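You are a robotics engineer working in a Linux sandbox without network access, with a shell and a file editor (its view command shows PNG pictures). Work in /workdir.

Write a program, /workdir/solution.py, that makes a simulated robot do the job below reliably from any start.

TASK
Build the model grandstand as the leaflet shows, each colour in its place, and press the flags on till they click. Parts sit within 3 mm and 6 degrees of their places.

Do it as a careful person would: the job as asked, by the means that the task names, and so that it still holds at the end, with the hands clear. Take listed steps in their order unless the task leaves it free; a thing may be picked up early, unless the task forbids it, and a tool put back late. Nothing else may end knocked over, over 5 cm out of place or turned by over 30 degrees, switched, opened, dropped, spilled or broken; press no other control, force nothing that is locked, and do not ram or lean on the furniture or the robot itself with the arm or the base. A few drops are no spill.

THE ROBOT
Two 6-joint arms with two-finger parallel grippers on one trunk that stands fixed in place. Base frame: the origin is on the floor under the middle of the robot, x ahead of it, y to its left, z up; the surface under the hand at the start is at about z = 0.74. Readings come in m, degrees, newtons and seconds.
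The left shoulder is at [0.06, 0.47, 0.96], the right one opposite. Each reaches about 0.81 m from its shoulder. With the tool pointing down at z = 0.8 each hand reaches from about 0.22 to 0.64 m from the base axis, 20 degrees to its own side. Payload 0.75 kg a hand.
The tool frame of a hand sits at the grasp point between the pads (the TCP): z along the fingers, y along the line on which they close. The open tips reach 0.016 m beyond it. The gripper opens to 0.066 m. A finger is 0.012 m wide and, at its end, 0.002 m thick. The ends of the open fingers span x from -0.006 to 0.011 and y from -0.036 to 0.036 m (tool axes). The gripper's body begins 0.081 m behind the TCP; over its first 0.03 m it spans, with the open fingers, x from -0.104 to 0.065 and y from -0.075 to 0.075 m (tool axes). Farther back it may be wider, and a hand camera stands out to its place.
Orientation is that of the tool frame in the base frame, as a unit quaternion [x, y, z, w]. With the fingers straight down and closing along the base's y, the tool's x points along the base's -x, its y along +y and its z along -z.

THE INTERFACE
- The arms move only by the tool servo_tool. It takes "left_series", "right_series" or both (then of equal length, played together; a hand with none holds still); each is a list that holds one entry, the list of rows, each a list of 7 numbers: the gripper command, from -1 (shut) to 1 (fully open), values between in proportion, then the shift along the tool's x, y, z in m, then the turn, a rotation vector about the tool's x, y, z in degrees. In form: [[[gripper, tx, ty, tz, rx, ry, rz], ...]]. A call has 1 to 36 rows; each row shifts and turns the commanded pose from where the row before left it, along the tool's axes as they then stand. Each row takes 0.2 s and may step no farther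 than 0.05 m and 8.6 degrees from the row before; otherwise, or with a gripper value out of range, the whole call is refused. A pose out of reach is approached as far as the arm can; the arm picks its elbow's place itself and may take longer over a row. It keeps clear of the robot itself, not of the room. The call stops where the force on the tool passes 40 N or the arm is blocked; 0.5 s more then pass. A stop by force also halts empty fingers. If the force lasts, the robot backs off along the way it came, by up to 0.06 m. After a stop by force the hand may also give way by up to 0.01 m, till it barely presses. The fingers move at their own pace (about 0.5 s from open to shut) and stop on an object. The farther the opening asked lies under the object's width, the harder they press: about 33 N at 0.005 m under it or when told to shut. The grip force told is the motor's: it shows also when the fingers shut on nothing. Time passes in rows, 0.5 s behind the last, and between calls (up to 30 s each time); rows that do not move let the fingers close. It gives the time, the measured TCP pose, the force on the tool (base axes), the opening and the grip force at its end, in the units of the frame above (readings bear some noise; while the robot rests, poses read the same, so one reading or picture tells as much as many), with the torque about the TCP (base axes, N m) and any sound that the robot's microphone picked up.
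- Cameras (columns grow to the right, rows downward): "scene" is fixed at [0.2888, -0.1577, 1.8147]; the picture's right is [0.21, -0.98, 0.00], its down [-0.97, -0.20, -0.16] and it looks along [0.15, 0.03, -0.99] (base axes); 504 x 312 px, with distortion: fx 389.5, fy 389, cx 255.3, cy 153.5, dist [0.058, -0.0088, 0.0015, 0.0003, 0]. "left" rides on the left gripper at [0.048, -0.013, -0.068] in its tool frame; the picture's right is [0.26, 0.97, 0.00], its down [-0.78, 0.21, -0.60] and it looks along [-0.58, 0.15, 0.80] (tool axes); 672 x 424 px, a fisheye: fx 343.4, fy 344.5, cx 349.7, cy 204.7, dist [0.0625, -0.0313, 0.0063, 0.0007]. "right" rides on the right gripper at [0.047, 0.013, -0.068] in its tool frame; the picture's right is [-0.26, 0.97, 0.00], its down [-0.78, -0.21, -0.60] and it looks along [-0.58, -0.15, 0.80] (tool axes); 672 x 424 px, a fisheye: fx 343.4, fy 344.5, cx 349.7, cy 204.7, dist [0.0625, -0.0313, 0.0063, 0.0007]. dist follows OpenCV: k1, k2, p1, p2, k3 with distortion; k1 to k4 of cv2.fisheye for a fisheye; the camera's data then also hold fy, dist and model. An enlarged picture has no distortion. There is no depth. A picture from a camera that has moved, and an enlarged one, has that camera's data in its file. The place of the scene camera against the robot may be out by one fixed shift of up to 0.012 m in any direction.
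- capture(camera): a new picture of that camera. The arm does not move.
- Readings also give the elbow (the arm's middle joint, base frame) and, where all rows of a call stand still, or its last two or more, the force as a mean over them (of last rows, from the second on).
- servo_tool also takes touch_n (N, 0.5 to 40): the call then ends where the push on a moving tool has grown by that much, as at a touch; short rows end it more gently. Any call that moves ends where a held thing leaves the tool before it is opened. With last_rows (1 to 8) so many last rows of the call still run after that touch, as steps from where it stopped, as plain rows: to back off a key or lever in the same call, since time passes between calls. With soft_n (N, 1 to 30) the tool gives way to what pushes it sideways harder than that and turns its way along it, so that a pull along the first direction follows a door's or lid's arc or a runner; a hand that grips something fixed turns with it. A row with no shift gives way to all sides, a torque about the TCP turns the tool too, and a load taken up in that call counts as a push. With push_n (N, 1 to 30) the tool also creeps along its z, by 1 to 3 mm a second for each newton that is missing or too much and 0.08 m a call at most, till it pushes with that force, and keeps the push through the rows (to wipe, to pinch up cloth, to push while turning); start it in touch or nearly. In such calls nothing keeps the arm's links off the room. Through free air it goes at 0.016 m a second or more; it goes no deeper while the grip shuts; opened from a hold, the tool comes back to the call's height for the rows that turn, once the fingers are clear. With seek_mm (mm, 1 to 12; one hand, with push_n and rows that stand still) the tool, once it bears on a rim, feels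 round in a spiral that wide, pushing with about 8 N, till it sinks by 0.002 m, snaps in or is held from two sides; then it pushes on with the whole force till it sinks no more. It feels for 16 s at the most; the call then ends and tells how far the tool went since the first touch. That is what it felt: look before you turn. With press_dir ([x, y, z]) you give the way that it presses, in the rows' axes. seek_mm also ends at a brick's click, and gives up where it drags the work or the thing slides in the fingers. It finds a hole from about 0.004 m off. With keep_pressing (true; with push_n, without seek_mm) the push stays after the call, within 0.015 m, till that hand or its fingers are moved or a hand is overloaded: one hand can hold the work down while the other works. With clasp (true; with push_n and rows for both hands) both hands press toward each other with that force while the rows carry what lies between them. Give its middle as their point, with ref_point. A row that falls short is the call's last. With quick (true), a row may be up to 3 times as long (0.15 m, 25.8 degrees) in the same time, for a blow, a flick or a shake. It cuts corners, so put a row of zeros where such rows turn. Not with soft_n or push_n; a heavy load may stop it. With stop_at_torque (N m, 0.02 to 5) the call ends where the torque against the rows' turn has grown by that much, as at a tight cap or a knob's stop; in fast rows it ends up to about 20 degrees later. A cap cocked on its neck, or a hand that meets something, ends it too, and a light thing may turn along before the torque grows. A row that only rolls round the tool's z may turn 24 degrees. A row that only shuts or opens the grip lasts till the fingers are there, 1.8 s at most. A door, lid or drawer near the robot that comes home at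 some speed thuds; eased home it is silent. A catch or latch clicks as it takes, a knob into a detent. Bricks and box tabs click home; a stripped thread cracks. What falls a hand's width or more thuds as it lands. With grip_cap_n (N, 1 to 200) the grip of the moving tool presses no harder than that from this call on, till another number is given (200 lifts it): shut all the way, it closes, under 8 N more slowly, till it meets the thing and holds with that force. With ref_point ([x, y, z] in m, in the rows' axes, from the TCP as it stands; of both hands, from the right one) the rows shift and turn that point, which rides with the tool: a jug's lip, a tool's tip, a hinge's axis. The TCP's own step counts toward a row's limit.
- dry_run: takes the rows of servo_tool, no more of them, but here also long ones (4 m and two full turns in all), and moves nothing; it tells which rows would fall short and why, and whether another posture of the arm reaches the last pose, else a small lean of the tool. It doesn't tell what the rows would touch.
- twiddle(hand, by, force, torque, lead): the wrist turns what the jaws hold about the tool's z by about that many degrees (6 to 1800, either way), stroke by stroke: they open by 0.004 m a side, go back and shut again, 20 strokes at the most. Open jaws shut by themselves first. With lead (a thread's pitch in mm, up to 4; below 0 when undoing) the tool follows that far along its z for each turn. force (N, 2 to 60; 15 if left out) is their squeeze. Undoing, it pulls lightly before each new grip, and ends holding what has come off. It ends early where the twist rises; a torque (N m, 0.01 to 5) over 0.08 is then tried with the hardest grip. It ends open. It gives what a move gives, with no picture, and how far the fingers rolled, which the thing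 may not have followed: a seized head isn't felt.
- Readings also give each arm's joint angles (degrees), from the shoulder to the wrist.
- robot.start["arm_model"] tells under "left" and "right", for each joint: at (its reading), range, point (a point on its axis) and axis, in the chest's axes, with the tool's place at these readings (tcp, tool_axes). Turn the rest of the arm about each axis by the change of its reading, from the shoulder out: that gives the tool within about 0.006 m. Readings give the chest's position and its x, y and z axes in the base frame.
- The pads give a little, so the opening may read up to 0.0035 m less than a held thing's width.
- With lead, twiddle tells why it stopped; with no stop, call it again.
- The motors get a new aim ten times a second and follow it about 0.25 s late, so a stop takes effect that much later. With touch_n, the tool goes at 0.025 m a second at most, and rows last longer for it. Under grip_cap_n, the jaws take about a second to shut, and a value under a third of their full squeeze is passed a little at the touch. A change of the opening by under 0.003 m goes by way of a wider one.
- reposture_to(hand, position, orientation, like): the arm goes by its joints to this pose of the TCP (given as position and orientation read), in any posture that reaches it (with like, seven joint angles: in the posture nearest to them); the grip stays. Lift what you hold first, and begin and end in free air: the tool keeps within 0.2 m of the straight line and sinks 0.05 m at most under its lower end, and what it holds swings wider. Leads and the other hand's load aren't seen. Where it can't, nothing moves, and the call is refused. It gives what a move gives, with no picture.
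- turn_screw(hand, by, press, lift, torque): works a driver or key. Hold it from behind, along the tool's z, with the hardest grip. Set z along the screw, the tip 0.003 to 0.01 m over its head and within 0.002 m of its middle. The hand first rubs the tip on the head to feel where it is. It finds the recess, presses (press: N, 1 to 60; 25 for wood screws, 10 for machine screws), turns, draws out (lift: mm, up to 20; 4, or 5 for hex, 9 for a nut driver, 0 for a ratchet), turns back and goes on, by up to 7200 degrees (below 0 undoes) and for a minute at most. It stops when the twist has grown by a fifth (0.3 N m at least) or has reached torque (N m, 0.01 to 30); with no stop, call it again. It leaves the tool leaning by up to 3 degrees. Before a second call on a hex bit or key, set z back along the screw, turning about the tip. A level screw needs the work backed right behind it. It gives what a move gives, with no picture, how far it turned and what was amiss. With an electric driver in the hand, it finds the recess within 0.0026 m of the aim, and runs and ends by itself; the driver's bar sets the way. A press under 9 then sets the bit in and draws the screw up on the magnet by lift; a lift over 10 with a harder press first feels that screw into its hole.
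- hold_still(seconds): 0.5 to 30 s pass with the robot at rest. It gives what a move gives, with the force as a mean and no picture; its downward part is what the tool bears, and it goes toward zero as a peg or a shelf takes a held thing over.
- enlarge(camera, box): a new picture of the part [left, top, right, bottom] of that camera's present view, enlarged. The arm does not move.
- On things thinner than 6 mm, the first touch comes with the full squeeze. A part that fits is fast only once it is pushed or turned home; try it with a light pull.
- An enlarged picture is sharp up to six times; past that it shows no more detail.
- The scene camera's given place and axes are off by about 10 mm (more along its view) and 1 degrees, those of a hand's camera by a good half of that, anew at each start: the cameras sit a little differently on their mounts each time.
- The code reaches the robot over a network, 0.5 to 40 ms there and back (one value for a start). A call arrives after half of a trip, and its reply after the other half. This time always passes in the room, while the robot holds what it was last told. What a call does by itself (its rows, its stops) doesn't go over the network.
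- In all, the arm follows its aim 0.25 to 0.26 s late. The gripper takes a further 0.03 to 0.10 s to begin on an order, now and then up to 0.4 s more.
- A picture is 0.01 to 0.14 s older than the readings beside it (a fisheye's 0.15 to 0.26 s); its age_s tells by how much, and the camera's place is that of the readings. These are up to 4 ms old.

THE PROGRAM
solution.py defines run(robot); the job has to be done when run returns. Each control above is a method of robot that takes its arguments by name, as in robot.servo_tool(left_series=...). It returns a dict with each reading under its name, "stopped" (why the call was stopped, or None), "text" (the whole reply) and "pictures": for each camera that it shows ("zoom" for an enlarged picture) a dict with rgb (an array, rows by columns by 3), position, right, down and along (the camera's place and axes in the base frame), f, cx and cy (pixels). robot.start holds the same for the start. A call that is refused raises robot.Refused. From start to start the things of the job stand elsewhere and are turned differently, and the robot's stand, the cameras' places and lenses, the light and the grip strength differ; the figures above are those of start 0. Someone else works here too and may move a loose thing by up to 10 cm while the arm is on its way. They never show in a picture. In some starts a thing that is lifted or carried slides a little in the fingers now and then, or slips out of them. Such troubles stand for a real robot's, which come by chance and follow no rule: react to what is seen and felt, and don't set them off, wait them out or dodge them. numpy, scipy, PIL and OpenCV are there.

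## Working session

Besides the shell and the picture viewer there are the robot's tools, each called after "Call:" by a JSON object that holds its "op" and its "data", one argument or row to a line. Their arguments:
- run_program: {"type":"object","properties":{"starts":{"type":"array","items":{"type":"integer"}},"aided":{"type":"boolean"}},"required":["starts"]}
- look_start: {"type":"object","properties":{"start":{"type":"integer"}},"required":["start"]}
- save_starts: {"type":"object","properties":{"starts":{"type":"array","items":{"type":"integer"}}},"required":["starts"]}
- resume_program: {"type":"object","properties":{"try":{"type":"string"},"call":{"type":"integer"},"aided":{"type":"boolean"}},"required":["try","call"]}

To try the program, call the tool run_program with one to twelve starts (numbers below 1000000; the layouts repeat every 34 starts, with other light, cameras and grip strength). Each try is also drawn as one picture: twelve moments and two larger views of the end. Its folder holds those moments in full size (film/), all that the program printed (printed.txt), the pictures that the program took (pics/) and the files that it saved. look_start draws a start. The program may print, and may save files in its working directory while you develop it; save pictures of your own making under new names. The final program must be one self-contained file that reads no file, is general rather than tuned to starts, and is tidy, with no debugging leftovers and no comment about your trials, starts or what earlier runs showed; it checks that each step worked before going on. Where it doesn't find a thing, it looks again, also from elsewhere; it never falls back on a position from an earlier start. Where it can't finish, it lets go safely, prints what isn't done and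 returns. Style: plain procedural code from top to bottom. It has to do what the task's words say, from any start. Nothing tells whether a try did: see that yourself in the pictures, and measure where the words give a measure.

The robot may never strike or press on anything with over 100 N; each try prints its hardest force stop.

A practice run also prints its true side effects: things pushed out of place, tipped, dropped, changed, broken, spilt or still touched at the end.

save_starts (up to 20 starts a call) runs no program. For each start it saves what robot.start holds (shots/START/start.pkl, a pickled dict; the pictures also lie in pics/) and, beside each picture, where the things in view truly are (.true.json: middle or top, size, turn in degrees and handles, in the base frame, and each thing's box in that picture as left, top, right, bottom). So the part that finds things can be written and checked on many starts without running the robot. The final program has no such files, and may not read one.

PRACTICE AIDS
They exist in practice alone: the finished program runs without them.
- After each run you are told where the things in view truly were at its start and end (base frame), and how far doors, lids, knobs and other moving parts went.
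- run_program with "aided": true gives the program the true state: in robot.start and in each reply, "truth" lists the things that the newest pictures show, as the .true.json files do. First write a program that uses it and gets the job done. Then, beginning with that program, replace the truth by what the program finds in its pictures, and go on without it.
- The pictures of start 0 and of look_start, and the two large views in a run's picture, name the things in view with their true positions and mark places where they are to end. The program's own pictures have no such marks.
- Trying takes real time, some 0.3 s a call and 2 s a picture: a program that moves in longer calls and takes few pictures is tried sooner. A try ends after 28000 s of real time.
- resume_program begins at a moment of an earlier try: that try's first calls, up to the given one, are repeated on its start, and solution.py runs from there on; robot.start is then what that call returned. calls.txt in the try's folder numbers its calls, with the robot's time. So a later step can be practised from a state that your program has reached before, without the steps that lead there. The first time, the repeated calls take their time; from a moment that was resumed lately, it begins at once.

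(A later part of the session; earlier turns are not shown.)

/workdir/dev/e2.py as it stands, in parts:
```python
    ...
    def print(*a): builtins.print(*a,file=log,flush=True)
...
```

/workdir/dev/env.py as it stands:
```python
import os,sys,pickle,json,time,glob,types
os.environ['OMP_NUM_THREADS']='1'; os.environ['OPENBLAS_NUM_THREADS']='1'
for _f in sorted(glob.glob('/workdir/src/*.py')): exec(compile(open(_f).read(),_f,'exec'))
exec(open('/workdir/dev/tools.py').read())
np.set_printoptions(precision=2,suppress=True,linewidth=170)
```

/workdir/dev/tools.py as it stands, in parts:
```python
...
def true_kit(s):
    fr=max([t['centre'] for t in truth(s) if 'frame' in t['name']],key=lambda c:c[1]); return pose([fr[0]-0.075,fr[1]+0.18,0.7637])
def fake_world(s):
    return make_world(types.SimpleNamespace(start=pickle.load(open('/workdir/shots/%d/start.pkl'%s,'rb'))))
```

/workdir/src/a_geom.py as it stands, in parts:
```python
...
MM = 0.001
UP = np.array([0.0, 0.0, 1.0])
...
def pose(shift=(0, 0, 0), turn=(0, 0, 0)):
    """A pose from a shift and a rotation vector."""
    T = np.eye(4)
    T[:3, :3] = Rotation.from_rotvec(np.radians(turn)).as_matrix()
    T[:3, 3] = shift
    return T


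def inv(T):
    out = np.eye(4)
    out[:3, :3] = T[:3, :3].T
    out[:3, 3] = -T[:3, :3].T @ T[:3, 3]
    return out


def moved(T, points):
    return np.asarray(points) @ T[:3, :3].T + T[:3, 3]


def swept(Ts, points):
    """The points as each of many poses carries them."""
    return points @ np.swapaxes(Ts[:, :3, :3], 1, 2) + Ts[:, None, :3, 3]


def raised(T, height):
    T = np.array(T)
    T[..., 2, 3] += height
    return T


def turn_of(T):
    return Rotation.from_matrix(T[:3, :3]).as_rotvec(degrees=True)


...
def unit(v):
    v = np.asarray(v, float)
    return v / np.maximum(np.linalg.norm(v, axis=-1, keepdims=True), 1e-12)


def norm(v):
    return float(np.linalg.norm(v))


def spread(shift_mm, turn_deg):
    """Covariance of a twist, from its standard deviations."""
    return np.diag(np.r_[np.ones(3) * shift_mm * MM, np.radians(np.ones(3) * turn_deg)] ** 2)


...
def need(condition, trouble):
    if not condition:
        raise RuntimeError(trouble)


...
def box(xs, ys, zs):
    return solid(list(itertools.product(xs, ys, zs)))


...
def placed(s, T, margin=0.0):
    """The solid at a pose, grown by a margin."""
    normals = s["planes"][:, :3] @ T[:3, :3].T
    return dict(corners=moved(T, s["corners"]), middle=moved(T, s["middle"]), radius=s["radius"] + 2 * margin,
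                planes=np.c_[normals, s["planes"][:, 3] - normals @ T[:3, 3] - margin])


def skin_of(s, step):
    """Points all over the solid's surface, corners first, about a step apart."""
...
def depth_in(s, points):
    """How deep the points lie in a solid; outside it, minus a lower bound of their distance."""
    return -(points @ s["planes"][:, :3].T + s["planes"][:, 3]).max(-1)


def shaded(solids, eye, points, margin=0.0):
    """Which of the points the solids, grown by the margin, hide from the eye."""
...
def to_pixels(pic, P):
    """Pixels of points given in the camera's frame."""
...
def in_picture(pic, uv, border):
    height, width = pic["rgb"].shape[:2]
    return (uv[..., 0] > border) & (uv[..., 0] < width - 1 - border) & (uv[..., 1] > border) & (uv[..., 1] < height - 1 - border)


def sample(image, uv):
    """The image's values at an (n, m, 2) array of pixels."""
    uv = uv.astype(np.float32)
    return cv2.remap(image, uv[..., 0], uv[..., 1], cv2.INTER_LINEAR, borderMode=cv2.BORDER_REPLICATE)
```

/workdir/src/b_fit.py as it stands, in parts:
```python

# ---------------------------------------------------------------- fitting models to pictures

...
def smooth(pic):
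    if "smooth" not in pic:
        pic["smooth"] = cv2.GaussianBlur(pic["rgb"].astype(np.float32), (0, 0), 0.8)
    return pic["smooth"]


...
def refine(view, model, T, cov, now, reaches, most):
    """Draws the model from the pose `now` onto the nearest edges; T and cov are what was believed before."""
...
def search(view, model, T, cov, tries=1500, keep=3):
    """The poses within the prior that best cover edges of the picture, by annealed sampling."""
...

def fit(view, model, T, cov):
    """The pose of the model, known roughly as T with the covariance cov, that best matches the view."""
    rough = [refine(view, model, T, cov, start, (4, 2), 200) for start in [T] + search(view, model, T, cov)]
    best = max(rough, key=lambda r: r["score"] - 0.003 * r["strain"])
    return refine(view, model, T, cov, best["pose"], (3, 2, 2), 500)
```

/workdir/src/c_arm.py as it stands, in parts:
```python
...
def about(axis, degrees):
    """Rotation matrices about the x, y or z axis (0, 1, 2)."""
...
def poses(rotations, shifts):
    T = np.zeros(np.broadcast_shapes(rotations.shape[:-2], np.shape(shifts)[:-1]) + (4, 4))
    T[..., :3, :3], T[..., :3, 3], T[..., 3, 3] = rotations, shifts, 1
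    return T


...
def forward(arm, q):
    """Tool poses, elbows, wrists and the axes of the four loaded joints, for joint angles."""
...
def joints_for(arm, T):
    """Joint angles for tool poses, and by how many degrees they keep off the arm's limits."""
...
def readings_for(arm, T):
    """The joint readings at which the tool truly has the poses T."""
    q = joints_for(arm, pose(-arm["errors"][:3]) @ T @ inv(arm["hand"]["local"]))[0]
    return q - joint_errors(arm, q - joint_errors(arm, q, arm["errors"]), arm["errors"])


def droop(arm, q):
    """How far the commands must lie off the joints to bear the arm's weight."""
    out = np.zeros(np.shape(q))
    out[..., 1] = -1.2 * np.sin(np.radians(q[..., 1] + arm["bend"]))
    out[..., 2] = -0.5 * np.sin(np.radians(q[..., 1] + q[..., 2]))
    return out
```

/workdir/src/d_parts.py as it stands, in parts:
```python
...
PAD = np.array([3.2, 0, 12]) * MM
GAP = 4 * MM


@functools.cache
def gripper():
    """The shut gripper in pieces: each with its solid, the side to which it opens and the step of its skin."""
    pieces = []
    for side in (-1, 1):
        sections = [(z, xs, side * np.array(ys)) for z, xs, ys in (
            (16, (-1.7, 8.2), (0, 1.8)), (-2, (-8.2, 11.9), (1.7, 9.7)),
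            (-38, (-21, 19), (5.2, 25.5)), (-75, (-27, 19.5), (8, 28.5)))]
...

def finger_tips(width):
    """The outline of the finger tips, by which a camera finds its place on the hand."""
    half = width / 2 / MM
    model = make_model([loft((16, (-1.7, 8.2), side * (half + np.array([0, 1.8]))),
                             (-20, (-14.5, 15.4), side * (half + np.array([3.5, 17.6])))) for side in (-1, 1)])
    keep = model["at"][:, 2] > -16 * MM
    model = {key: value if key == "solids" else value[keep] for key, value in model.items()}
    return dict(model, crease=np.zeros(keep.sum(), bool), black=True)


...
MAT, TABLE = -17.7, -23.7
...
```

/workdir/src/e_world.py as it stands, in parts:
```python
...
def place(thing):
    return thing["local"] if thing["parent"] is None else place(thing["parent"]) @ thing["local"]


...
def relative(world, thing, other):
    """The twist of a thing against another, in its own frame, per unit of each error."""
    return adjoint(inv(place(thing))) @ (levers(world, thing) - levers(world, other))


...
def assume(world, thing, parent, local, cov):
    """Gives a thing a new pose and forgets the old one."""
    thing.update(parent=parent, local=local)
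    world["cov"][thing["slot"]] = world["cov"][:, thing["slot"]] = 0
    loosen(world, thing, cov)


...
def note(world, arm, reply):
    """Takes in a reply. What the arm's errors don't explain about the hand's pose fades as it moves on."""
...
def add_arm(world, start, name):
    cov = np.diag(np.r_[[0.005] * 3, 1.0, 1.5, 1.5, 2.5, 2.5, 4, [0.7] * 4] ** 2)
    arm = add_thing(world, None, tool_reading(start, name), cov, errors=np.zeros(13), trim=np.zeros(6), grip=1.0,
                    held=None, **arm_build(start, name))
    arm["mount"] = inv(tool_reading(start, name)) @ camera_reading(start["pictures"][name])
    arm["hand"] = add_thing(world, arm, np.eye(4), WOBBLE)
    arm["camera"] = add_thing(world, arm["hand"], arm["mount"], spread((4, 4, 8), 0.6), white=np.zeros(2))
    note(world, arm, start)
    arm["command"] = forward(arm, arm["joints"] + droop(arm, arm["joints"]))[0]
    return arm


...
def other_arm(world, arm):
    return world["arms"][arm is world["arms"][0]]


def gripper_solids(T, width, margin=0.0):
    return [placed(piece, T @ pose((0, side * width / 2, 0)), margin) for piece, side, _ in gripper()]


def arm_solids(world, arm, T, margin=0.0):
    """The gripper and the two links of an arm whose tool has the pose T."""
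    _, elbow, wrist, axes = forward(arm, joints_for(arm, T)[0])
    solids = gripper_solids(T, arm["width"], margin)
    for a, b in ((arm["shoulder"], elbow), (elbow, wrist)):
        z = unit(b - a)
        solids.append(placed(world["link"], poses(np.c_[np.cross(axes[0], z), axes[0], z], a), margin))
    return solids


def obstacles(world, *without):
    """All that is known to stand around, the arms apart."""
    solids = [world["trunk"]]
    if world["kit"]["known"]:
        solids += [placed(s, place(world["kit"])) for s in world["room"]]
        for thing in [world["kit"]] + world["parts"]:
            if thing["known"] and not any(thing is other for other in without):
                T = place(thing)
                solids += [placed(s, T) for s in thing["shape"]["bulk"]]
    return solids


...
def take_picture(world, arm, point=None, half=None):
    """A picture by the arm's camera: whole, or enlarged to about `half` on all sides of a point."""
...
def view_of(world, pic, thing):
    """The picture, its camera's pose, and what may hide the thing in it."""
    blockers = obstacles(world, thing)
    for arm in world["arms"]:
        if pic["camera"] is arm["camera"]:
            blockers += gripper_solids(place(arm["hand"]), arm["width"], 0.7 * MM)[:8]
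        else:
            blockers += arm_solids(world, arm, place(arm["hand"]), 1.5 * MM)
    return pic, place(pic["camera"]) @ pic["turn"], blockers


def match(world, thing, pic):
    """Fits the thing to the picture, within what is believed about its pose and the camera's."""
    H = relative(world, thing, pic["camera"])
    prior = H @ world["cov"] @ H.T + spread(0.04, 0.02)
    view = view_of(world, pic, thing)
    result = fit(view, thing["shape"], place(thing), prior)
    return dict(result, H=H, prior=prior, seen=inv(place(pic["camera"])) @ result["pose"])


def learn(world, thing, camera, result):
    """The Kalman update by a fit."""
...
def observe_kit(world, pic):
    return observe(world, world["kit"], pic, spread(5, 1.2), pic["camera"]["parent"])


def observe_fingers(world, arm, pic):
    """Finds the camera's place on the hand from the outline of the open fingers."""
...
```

View /tmp/m.png

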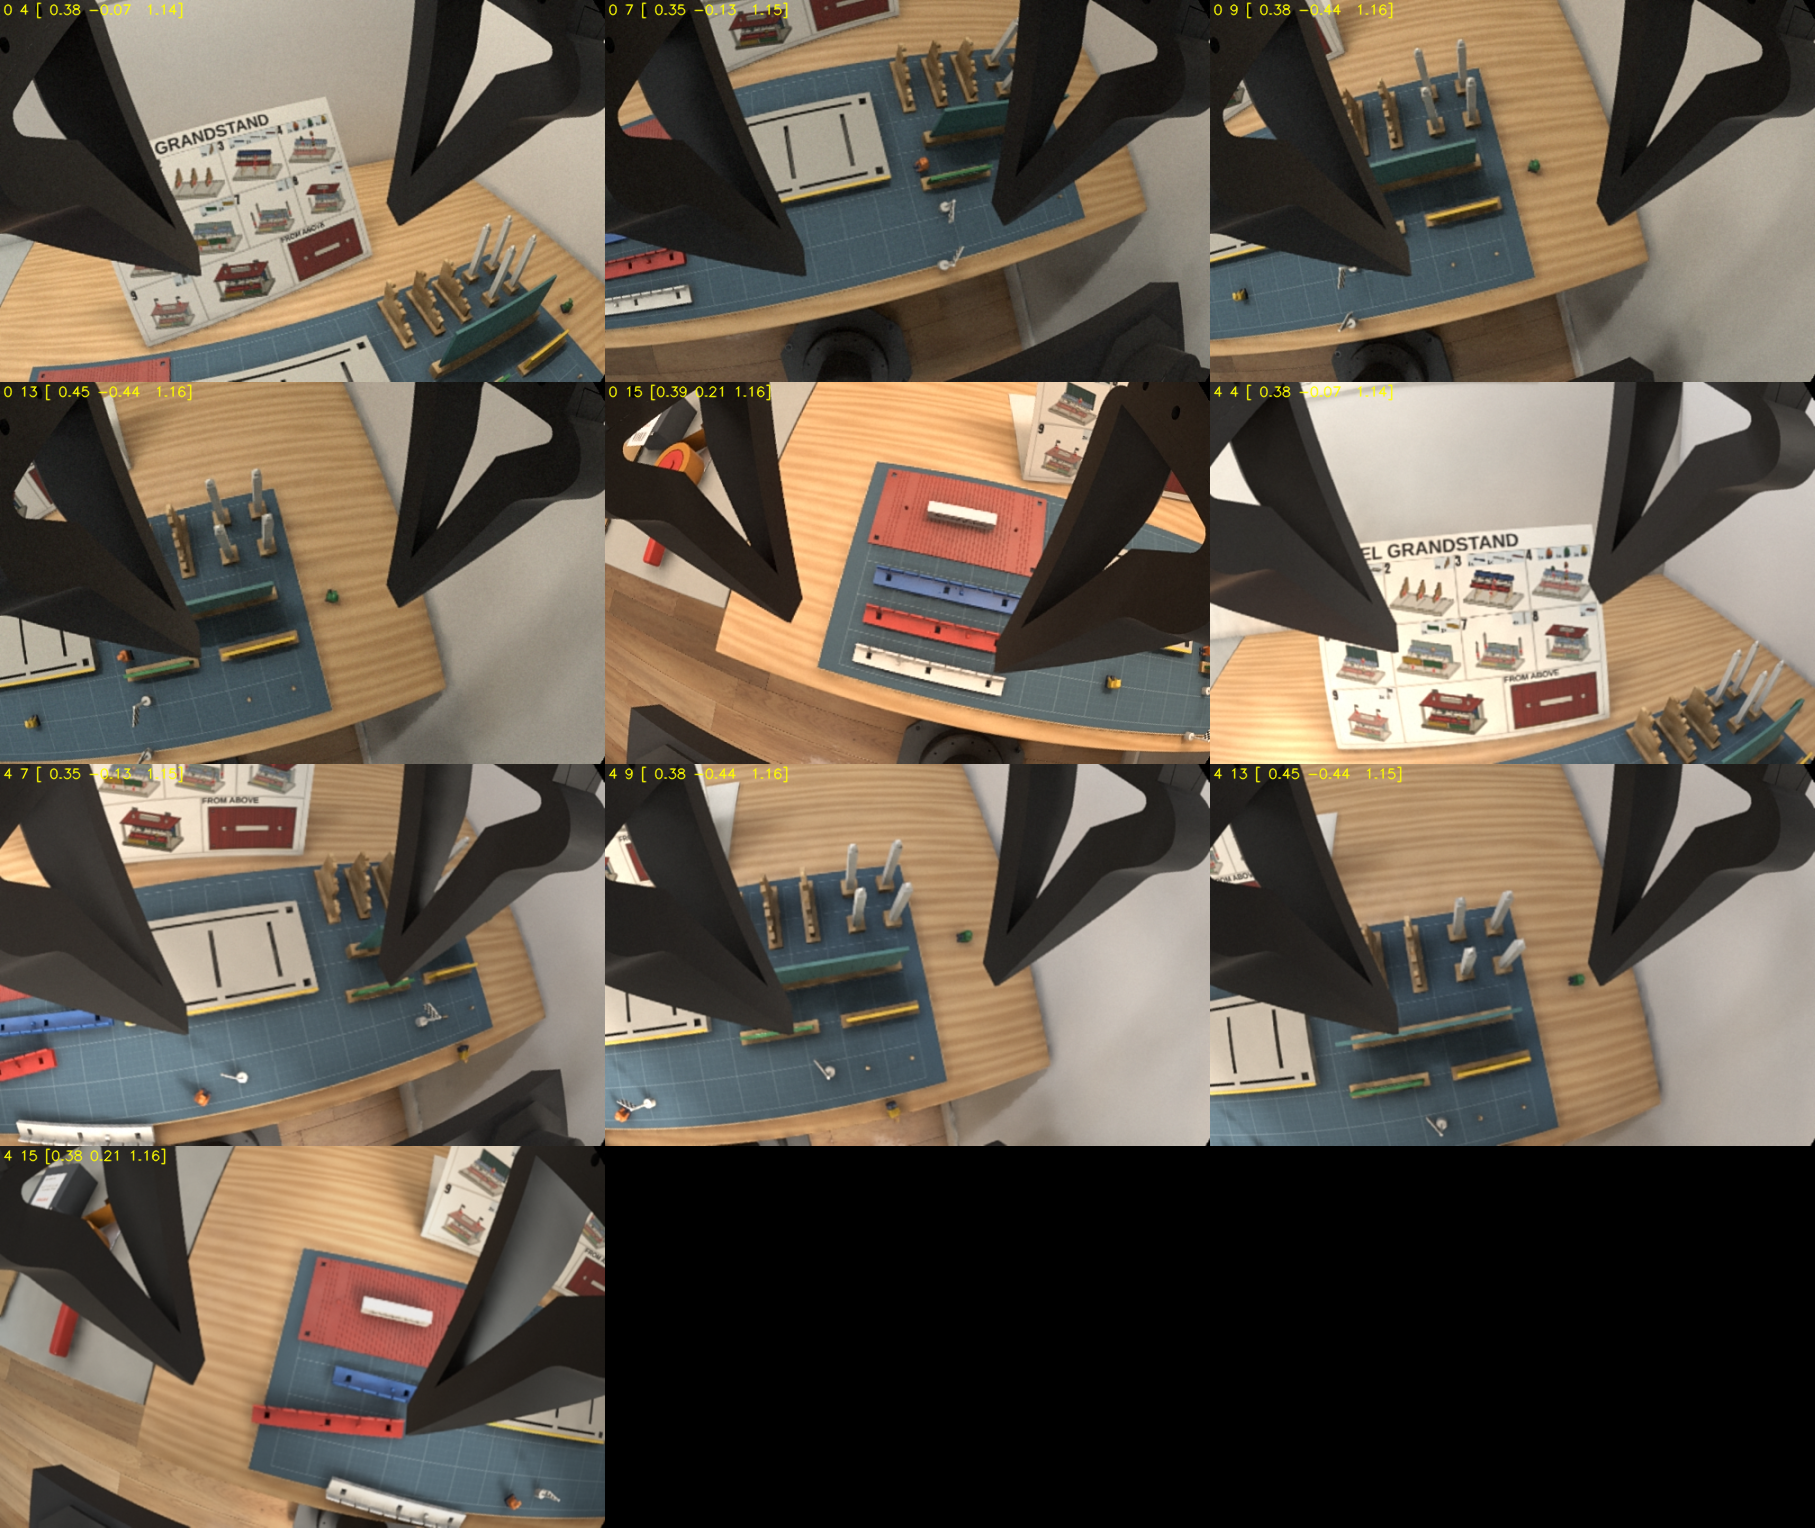

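```bash
cd /workdir && python - <<'E'
import re
s=open('src/d_parts.py').read()
a=s.index('@functools.cache\ndef gripper_skin'); b=s.index('def finger_tips')
s=s[:a]+'''@functools.cache
def gripper_skin():
    """For each piece of the shut gripper: points on it, the side to which it opens and the room that it needs."""
    return [(skin_of(piece, step * MM), side, (0.4 * step - 1.2) * MM) for piece, side, step in gripper()]


'''+s[b:]
open('src/d_parts.py','w').write(s)
s=open('src/e_world.py').read()
s=s.replace('''    solids = [world["trunk"]]
    if world["kit"]["known"]:
        solids += [placed(s, place(world["kit"])) for s in world["room"]]
        for thing in [world["kit"]] + world["parts"]:
            if thing["known"] and not any(thing is other for other in without):
                T = place(thing)
                solids += [placed(s, T) for s in thing["shape"]["bulk"]]
    return solids
''','''    if not world["kit"]["known"]:
        return [world["trunk"], box((150, 900), (-700, 700), (700, 880))]
    solids = [world["trunk"]] + [placed(s, place(world["kit"])) for s in world["room"]]
    for thing in [world["kit"]] + world["parts"]:
        if thing["known"] and not any(thing is other for other in without):
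            T = place(thing)
            solids += [placed(s, T) for s in thing["shape"]["bulk"]]
    return solids
''')
s=s.replace('''    blockers = obstacles(world, thing)
''','''    blockers = obstacles(world, thing) if world["kit"]["known"] else []
''')
s=s.replace('''def match(world, thing, pic):
    """Fits the thing to the picture, within what is believed about its pose and the camera's."""
    H = relative(world, thing, pic["camera"])
    prior = H @ world["cov"] @ H.T + spread(0.04, 0.02)
    view = view_of(world, pic, thing)
    result = fit(view, thing["shape"], place(thing), prior)
''','''def match(world, thing, pic, around=None):
    """Fits the thing to the picture, within what is believed about its pose and the camera's."""
    H = relative(world, thing, pic["camera"])
    prior = H @ world["cov"] @ H.T + spread(0.04, 0.02)
    result = fit(view_of(world, pic, thing), thing["shape"], place(thing), prior, around)
''')
s=s.replace("held=None, **arm_build","held=None, eyes=[], **arm_build")
open('src/e_world.py','w').write(s)
s=open('src/b_fit.py').read()
s=s.replace('''def fit(view, model, T, cov):
    """The pose of the model, known roughly as T with the covariance cov, that best matches the view."""
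    rough = [refine(view, model, T, cov, start, (4, 2), 200) for start in [T] + search(view, model, T, cov)]
''','''def fit(view, model, T, cov, around=None):
    """The pose of the model, known roughly as T with the covariance cov, that best matches the view."""
    around = cov if around is None else around
    rough = [refine(view, model, T, around, start, (4, 2), 200) for start in [T] + search(view, model, T, around)]
''')
open('src/b_fit.py','w').write(s)
E
cat > src/f_room.py <<'E'


# ---------------------------------------------------------------- room to move

FAR = 0.04
SIGHT = about(0, 19.0)


def hand_clouds(Ts, width):
    """Points on the gripper at many poses, piece by piece, each with the room that it needs."""
    shift = Ts[:, None, :3, 1] * np.reshape(width, (-1, 1, 1)) / 2
    return [(swept(Ts, points) + side * shift, pad) for points, side, pad in gripper_skin()]


def arm_clouds(arm, Ts, width, load=None):
    """The same with the forearm, and with the part that the hand carries."""
    _, elbow, wrist, _ = forward(arm, joints_for(arm, Ts)[0])
    clouds = hand_clouds(Ts, width) + [(np.linspace(elbow, wrist, 7, axis=1), 0.05)]
    return clouds + ([(swept(Ts @ load["local"], load["shape"]["skin"]), 0.0)] if load else [])


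def clearance(clouds, solids):
    """For each pose, the least distance between its points and the solids."""
    least = np.full(len(clouds[0][0]), FAR)
    low, high = np.array([s["corners"].min(0) for s in solids]), np.array([s["corners"].max(0) for s in solids])
    for cloud, pad in clouds:
        gaps = np.maximum(low - cloud.max(1)[:, None], cloud.min(1)[:, None] - high).max(-1) - pad
        for k in np.flatnonzero((gaps < least[:, None]).any(0)):
            near = (gaps[:, k] < least) & (least > -5 * MM)
            least[near] = np.minimum(least[near], -depth_in(solids[k], cloud[near]).max(1) - pad)
    return least


def surroundings(world, arm, *without):
    """The obstacles and the other arm."""
    other = other_arm(world, arm)
    return obstacles(world, *without) + arm_solids(world, other, place(other["hand"]))


def aimed(position, yaw=0.0, tilt=0.0):
    """The tool pointing down, tilted away from the robot and then turned."""
    return poses(about(2, yaw) @ about(1, 180.0 - tilt), position)


def home(arm):
    return aimed((0.27, np.copysign(0.40, arm["shoulder"][1]), 1.03))


def way_through(arm, stops):
    """Tool poses in small steps of the joints through the stops, and the length of each step."""
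    q = joints_for(arm, np.array(stops))[0]
    steps = [q[:1]] + [np.linspace(a, b, int(np.abs(b - a).max() / 1.5) + 3)[1:] for a, b in zip(q, q[1:])]
    Ts = forward(arm, np.concatenate(steps))[0]
    reach = 0.07 + (2 * arm["held"]["shape"]["radius"] if arm["held"] else 0)
    shifts = np.linalg.norm(np.diff(Ts[:, :3, 3], axis=0), axis=1)
    turns = Rotation.from_matrix(np.swapaxes(Ts[:-1, :3, :3], 1, 2) @ Ts[1:, :3, :3]).magnitude()
    return Ts, np.maximum(shifts + reach * turns, 0.26 * turns)


def route(world, arm, goal):
    """The quickest way to a tool pose, at a speed that suits the room along it, as one pose for each row."""
    start, solids = place(arm["hand"]), surroundings(world, arm, arm["held"])

    def lifted(T, height, inward):
        return pose(height * (UP + inward * unit((arm["shoulder"] - T[:3, 3]) * (1, 1, 0)))) @ T

    ends = [[[]] + [[lifted(T, *lift)] for lift in ((0.04, 0), (0.09, 0), (0.09, 0.6), (0.17, 0.4))]
            + [[T @ pose((0, 0, -0.05)), lifted(T @ pose((0, 0, -0.05)), 0.06, 0.3)]] for T in (start, goal)]
    ends = [[stops for stops in options if all(joints_for(arm, T)[1] > -2 for T in stops)] for options in ends]
    ways = [way_through(arm, [start, *first, *middle, *last[::-1], goal])
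            for first in ends[0] for middle in ([], [home(arm)]) for last in ends[1]]
    best, least_rows = None, np.inf
    for Ts, lengths in sorted(ways, key=lambda way: way[1].sum()):
        if lengths.sum() / 0.03 > 0.8 * least_rows:
            break
        room = clearance(arm_clouds(arm, Ts, arm["width"], arm["held"]), solids)
        travelled = np.r_[0, np.cumsum(lengths)]
        wanted = np.minimum(room[0] + 0.15 * travelled, room[-1] + 0.15 * (travelled[-1] - travelled)) - 2 * MM
        rows = np.r_[0, np.cumsum(lengths / np.clip(0.8 * np.minimum(room[1:], room[:-1]), 0.005, 0.03))]
        if (room > np.minimum(wanted, 0.015)).all() and rows[-1] < least_rows:
            least_rows = rows[-1]
            count = int(least_rows) + 1
            at = np.interp(np.r_[1:count, count - 0.3, count] / count * least_rows, rows, np.arange(len(rows)))
            q = joints_for(arm, Ts)[0]
            best = forward(arm, np.transpose([np.interp(at, np.arange(len(q)), joint) for joint in q.T]))[0]
    return best


def viewpoints(world, arm, points, distance, slopes, solids, across=None):
    """Tool poses from which the arm's camera sees the points past its open fingers, with their costs, best first.
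    Slopes are the heights of view to choose from, the best one first; `across` is a line of sight to differ from."""
    middle, whole, mount = points.mean(0), world["robot"].start["pictures"][arm["name"]], arm["camera"]["local"]
    far, slope, bearing, roll = np.meshgrid(distance * np.array([1, 1.25, 1.6, 2.1]), slopes, np.arange(0, 360, 15.0),
                                            np.arange(0, 360, 20.0), indexing="ij")
    R = about(2, bearing) @ about(1, 90.0 + slope) @ about(2, roll)
    cameras = poses(R @ SIGHT.T, middle - far[..., None] * R[..., 2]).reshape(-1, 4, 4)
    Ts = cameras @ inv(mount)
    q, room = joints_for(arm, Ts)
    cost = (2 * np.log(far / distance) + ((slope - slopes[0]) / 40) ** 2).ravel()
    cost += np.exp(-room / 5) + np.abs(q - arm["joints"]).max(1) / 250
    ids = np.flatnonzero(room > 2)
    eyes, which = np.unique(cameras[ids, :3, 3].round(6), axis=0, return_inverse=True)
    free = np.array([~shaded(solids, eye, points + 3 * MM * unit(eye - points)) for eye in eyes]).reshape(-1, len(points))[which]
    P = (points - cameras[ids, None, :3, 3]) @ cameras[ids, :3, :3]
    free &= in_picture(whole, to_pixels(whole, P), 10)
    free &= ~shaded(gripper_solids(inv(mount), OPEN, 2 * MM)[:8], np.zeros(3), P.reshape(-1, 3)).reshape(free.shape)
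    cost[ids] -= 3 * np.log(free.mean(1) + 0.02)
    sights = unit(middle - cameras[ids, :3, 3])
    for sight in across if across is not None else ():
        cost[ids] += 2 * (sights @ sight) ** 6 + 0.5 * (sights @ sight) ** 2
    ids = ids[np.argsort(cost[ids])[:400]]
    room = clearance(arm_clouds(arm, Ts[ids], OPEN), solids)
    cost[ids] += 40 * (FAR - room)
    ids = ids[room > 0.02]
    ids = ids[np.argsort(cost[ids])]
    return Ts[ids], cost[ids]
E
sed -i 's/^GAP = 4 \* MM/GAP = 4 * MM\nOPEN = 66 * MM/' src/d_parts.py
cat > src/g_move.py <<'E'


# ---------------------------------------------------------------- moving

FRICTION = np.array([0.16, 0.82, 0.28, 0.14, 0.14, 0.12])
CLOSE_ENOUGH = np.array([0.03, 0.05, 0.05, 0.08, 0.08, 0.1])


def line(A, B, step):
    """Poses from A (left out) to B, at most a step apart."""
    shift, turn = B[:3, 3] - A[:3, 3], turn_of(inv(A) @ B)
    count = int(max(norm(shift), norm(turn) * 0.0057) / step) + 1
    return np.array([pose(shift * k / count) @ A @ pose(turn=turn * k / count) for k in range(1, count + 1)])


def send(world, arm, commands, still):
    """Plays the commanded poses and then some rows of rest."""
    rows = []
    for target in commands:
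        for T in line(arm["command"], target, 0.047):
            step = inv(arm["command"]) @ T
            rows.append([arm["grip"], *step[:3, 3].tolist(), *turn_of(step).tolist()])
            arm["command"] = T
    rows += [[arm["grip"], 0, 0, 0, 0, 0, 0]] * still
    for first in range(0, len(rows), 36):
        reply = world["robot"].servo_tool(**{arm["name"] + "_series": [rows[first:first + 36]]})
        for each in world["arms"]:
            note(world, each, reply)
        if reply["stopped"]:
            arm["command"] = arm["reading"]
        need(not reply["stopped"], f"the {arm['name']} arm was stopped: {reply['stopped']}")
    return reply


def drive(world, arm, Ts, still=0, free=True):
    """Moves the tool through poses, with commands that make up for the arm's weight and friction."""
    path, at, way, commands = readings_for(arm, Ts), arm["joints"], np.zeros(6), []
    for q in path:
        moves = np.abs(q - at) > CLOSE_ENOUGH
        way, at = np.where(moves, np.sign(q - at), way), np.where(moves, q, at)
        commands.append(forward(arm, q + droop(arm, q) + arm["trim"] + FRICTION * way)[0])
    reply = send(world, arm, commands, still)
    if free:
        arm["trim"] = arm["trim"] + 0.6 * np.abs(way) * np.clip(path[-1] - arm["joints"], -1.5, 1.5)
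    return reply


def miss(A, B, points):
    """How far, at most, the points lie apart under two poses."""
    return np.linalg.norm(moved(A, points) - moved(B, points), axis=1).max()


def settle(world, arm, T, points=PAD[None], within=0.5 * MM):
    """Corrects the tool's pose till the points, given in its frame, lie where the pose T puts them."""
    for _ in range(6):
        if miss(place(arm["hand"]), T, points) < within:
            break
        drive(world, arm, T[None])


def slide(world, arm, T, step=0.008, still=0, free=True):
    """Moves the tool along a straight line."""
    return drive(world, arm, line(place(arm["hand"]), T, step), still, free)


def set_fingers(world, arm, width):
    grip = float(np.clip(2 * width / OPEN - 1, -1, 1))
    if abs(grip - arm["grip"]) > 0.01:
        arm["grip"] = grip
        send(world, arm, [], 1)


def travel(world, arm, T):
    """Takes the tool to a pose along a free way; the other arm makes room if need be."""
    way, other = route(world, arm, T), other_arm(world, arm)
    if way is None and miss(place(other["hand"]), home(other), PAD[None]) > 0.03:
        aside = route(world, other, home(other))
        need(aside is not None, "the arms are in each other's way")
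        drive(world, other, aside)
        way = route(world, arm, T)
    need(way is not None, f"the {arm['name']} arm has no free way")
    drive(world, arm, way, 2)
E
cat > src/h_find.py <<'E'


# ---------------------------------------------------------------- finding things by their paint

PAINTS = dict(  # log(red / green) and log(blue / green) against the base plate, and the range of brightness
    mat=(-0.26, 0.18, 0.15, 0.8), table=(0.2, -0.27, 0.4, 2), plate=(0, 0, 0.8, 2), white=(0, 0.03, 0.75, 2),
    red=(0.68, -0.02, 0.3, 2), blue=(-0.24, 0.43, 0.5, 2), teal=(-0.47, -0.01, 0.2, 1), green=(-0.6, -0.55, 0.15, 1.2),
    yellow=(0.15, -1.1, 0.3, 2), orange=(0.6, -0.9, 0.3, 2), wood=(0.22, -0.45, 0.3, 1.3), navy=(-0.1, 0.3, 0.05, 0.35))


def tints(rgb):
    """For each pixel log(red / green), log(blue / green) and the log of its brightness."""
    logs = np.log(rgb + 6)
    return np.stack([logs[..., 0] - logs[..., 1], logs[..., 2] - logs[..., 1], logs.max(-1)], -1)


def from_above(view, T, half, step):
    """The picture laid onto the plane z = 0 of the pose T, out to `half` along x and y, and where it shows."""
    pic, camera, blockers = view
    xs, ys = (np.arange(-round(h / step), round(h / step) + 1) * step for h in half)
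    points = moved(T, np.stack(np.meshgrid(xs, ys, [0.0], indexing="ij"), -1)[:, :, 0])
    uv = to_pixels(pic, moved(inv(camera), points))
    shows = in_picture(pic, uv, 2)
    shows[shows] = ~shaded(blockers, camera[:3, 3], points[shows], 1 * MM)
    return tints(sample(smooth(pic), uv)), shows, points


def find_kit(world, arm):
    """Looks for the light base plate on the blue mat. Gives whether it was found."""
    kit, step = world["kit"], 4 * MM
    pic = take_picture(world, arm)
    if not observe_fingers(world, arm, pic):
        return False
    level = pose((0.47, 0, 0.74 - TABLE * MM))
    tint, shows, points = from_above(view_of(world, pic, kit), level, (0.4, 0.5), step)
    mat = np.clip((tint[..., 1] - tint[..., 0] - 0.1) * 6, 0, 1)
    plate = np.clip((0.33 - np.abs(tint[..., 1] - tint[..., 0] + 0.1)) * 8, 0, 1) * np.clip((tint[..., 2] - 4.4) * 4, 0, 1)
    maps = (np.dstack([plate, mat]) * shows[..., None]).astype(np.float32)
    grid, found = np.stack(np.mgrid[-48:49, -48:49], -1) * step, []
    for yaw in range(-45, 46, 5):
        beyond = (np.abs(grid @ about(2, yaw)[:2, :2]) - (0.066, 0.126)).max(-1)
        masks = np.dstack([beyond < 0, (beyond > 0) & (beyond < 0.04)])
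        scores = cv2.filter2D(maps[..., 0], -1, masks[..., 0] / masks[..., 0].sum())
        scores *= cv2.filter2D(maps[..., 1], -1, masks[..., 1] / masks[..., 1].sum())
        found.append((scores.max(), yaw, points.reshape(-1, 3)[scores.argmax()]))
    _, yaw, middle = max(found, key=lambda f: f[0])
    assume(world, kit, None, pose(middle, (0, 0, yaw)), spread((100, 100, 2), (0.05, 0.05, 10)))
    result = match(world, kit, pic, spread((8, 8, 15), (2.5, 2.5, 3)))
    kit["known"] = result["score"] > 0.55 and result["count"] > 150
    if kit["known"]:
        learn(world, kit, arm["camera"], result)
    return kit["known"]


def look(world, arm):
    """A whole picture, in which the kit shows the camera where it is, and what the plate's white is like."""
    pic = take_picture(world, arm)
    observe_kit(world, pic)
    tint, shows, _ = from_above(view_of(world, pic, None), raised(place(world["kit"]), 1.2 * MM), (0.045, 0.12), 5 * MM)
    if shows.sum() > 150:
        arm["camera"]["white"] = np.median(tint[shows], 0)
    return pic


def get_bearings(world):
    """Finds the kit, and shows it to each camera in several postures, which tells the errors of the arms."""
    for arm in world["arms"]:
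        travel(world, arm, home(arm))
    for arm, y in itertools.product(world["arms"][::-1], (0.1, 0.2, 0.0)):
        if not world["kit"]["known"]:
            travel(world, arm, aimed((0.40, -y * arm["side"], 1.04), 0, -10))
            find_kit(world, arm)
    need(world["kit"]["known"], "the base plate is not to be seen")
    for arm in world["arms"][::-1]:
        side, fingers_seen = arm["side"], False
        for x, y, z, yaw, tilt in ((-0.05, 0.08, 0.24, 0, 0), (-0.03, 0.07, 0.17, 35, 15), (0, 0.08, 0.16, 90, 20),
                                   (-0.06, 0.1, 0.16, -30, 5), (-0.1, 0.05, 0.14, 20, 40)):
            T = aimed(moved(place(world["kit"]), (x, -y * side, z)), yaw * side, tilt)
            for _ in range(30):
                if joints_for(arm, T)[1] < 8:
                    T = pose(0.01 * unit(arm["shoulder"] - T[:3, 3]) * (1, 1, 0)) @ T
            travel(world, arm, T)
            fingers_seen = fingers_seen or observe_fingers(world, arm, take_picture(world, arm))
            look(world, arm)
        need(fingers_seen, f"the {arm['name']} camera doesn't show its fingers")
        travel(world, arm, home(arm))


def go_and_see(world, arm, points, distance, slopes, solids=(), across=None):
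    """Takes the arm to where its camera sees the points well. Gives whether it could."""
    set_fingers(world, arm, OPEN)
    views, _ = viewpoints(world, arm, points, distance, slopes, surroundings(world, arm) + list(solids), across)
    for T in views[:40:8]:
        way = route(world, arm, T)
        if way is not None:
            drive(world, arm, way, 2)
            return True
    return False
E
python - <<'E'
import re
s=open('/workdir/src/e_world.py').read()
s=s.replace('white=np.zeros(2))','white=np.array([0.04, -0.09, 5.1]))').replace("held=None, eyes=[], **","held=None, **")
open('/workdir/src/e_world.py','w').write(s)
E
cat > /tmp/a.py <<'E'
exec(open('/workdir/dev/env.py').read())
for s in range(20):
    w=fake_world(s)
    out=[]
    for arm in w['arms']:
        w['kit']['known']=False
        w2=fake_world(s); a=w2['arms'][arm is w['arms'][1]]
        w2['robot'].capture=lambda camera: w2['robot'].start
        t=time.time(); ok=find_kit(w2,a)
        out.append((ok,np.round((place(w2['kit'])-true_kit(s))[:3,3]*1000),round(turn_of(place(w2['kit']))[2],1),np.round(place(a['hand'])[:3,3],2),round(time.time()-t,1)))
    print(s,out)
w=fake_world(0); print(w['arms'][0]['limits'],w['arms'][0]['upper'],w['arms'][0]['fore'],w['arms'][0]['stem'],w['arms'][0]['side'])
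t=time.time(); print(len(route(w,w['arms'][0],home(w['arms'][0]))),time.time()-t)
E
python /tmp/a.py
```

```text
0 [(np.False_, array([-70.,  71.,   0.]), np.float64(-40.0), array([0.35, 0.05, 0.96]), 0.3), (True, array([-9.,  6., -0.]), np.float64(1.0), array([ 0.38, -0.28,  1.08]), 0.3)]
1 [(True, array([ 5.,  7., -0.]), np.float64(0.7), array([0.36, 0.04, 0.96]), 0.3), (True, array([ 33., -11.,   0.]), np.float64(-5.3), array([ 0.31, -0.39,  1.04]), 0.3)]
2 [(np.False_, array([-4.,  9.,  0.]), np.float64(-20.0), array([0.35, 0.05, 0.98]), 0.3), (True, array([-6.,  0., -0.]), np.float64(1.4), array([ 0.34, -0.25,  1.06]), 0.3)]
3 [(True, array([-2.,  1., -0.]), np.float64(1.2), array([ 0.28, -0.05,  0.96]), 0.3), (np.False_, array([ 104., -397.,    0.]), np.float64(0.0), array([ 0.28, -0.35,  1.03]), 0.3)]
4 [(True, array([-14., -10.,  -0.]), np.float64(-1.5), array([ 0.34, -0.01,  0.96]), 0.3), (np.False_, array([  84., -375.,    0.]), np.float64(0.0), array([ 0.3 , -0.37,  1.02]), 0.3)]
5 [(True, array([-4., -6.,  0.]), np.float64(1.4), array([0.34, 0.  , 0.96]), 0.3), (True, array([ 5.,  2., -0.]), np.float64(-1.2), array([ 0.41, -0.39,  1.08]), 0.3)]
6 [(np.False_, array([-38.,  21.,   0.]), np.float64(-15.0), array([0.35, 0.04, 0.96]), 0.3), (True, array([-8., 13.,  0.]), np.float64(3.7), array([ 0.41, -0.36,  1.02]), 0.3)]
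7 [(np.False_, array([16., 13.,  0.]), np.float64(-15.0), array([0.29, 0.03, 1.04]), 0.3), (True, array([-8.,  9., -0.]), np.float64(0.8), array([ 0.37, -0.37,  1.04]), 0.3)]
8 [(True, array([-6.,  8., -0.]), np.float64(3.7), array([ 0.28, -0.03,  0.96]), 0.3), (np.False_, array([ -12., -147.,    0.]), np.float64(-5.0), array([ 0.36, -0.39,  1.01]), 0.3)]
9 [(True, array([2., 0., 0.]), np.float64(-2.3), array([0.36, 0.  , 0.96]), 0.3), (np.False_, array([ 104., -377.,    0.]), np.float64(0.0), array([ 0.28, -0.4 ,  1.08]), 0.3)]
10 [(True, array([ 7.,  7., -0.]), np.float64(0.2), array([0.3 , 0.01, 1.04]), 0.3), (np.False_, array([  80., -471.,    0.]), np.float64(0.0), array([ 0.37, -0.38,  1.  ]), 0.3)]
11 [(True, array([-5., -5., -0.]), np.float64(-1.4), array([0.35, 0.03, 0.96]), 0.4), (True, array([-6., 14.,  0.]), np.float64(1.3), array([ 0.35, -0.35,  1.07]), 0.3)]
12 [(np.False_, array([32., 51.,  0.]), np.float64(0.0), array([ 0.29, -0.02,  0.96]), 0.3), (np.False_, array([ 132., -373.,    0.]), np.float64(0.0), array([ 0.3 , -0.33,  0.99]), 0.3)]
13 [(np.False_, array([-10.,  51.,   0.]), np.float64(15.0), array([ 0.29, -0.02,  0.96]), 0.3), (np.False_, array([  98., -393.,    0.]), np.float64(5.0), array([ 0.34, -0.35,  1.05]), 0.3)]
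14 [(np.False_, array([-30.,   5.,   0.]), np.float64(-20.0), array([0.35, 0.06, 1.  ]), 0.3), (True, array([10.,  7.,  0.]), np.float64(-0.9), array([ 0.41, -0.28,  1.06]), 0.3)]
15 [(True, array([9., 9., 0.]), np.float64(0.8), array([0.36, 0.01, 0.99]), 0.3), (True, array([-7., -3.,  0.]), np.float64(1.4), array([ 0.34, -0.4 ,  1.06]), 0.3)]
16 [(True, array([ 5., -8.,  0.]), np.float64(-1.2), array([ 0.35, -0.01,  0.96]), 0.3), (np.False_, array([  4., -95.,   0.]), np.float64(10.0), array([ 0.36, -0.34,  1.01]), 0.3)]
17 [(True, array([4., 4., 0.]), np.float64(0.7), array([0.29, 0.06, 1.07]), 0.3), (True, array([ 3., -7.,  0.]), np.float64(0.2), array([ 0.36, -0.3 ,  1.04]), 0.3)]
18 [(True, array([ 4.,  4., -0.]), np.float64(2.8), array([0.34, 0.07, 1.  ]), 0.3), (True, array([ 4., -8.,  0.]), np.float64(0.2), array([ 0.36, -0.22,  1.03]), 0.3)]
19 [(True, array([ 6.,  8., -0.]), np.float64(5.3), array([0.34, 0.08, 1.02]), 0.3), (True, array([-1., -8.,  0.]), np.float64(2.2), array([ 0.4 , -0.24,  1.03]), 0.3)]
[[-175.  175.]
 [-104.   70.]
 [   2.  178.]
 [-175.  175.]
 [-105.  126.]
 [-175.  175.]] 0.30590016345206483 0.2999281413939012 0.19973036824679416 -1.0
15 0.054436683654785156
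```

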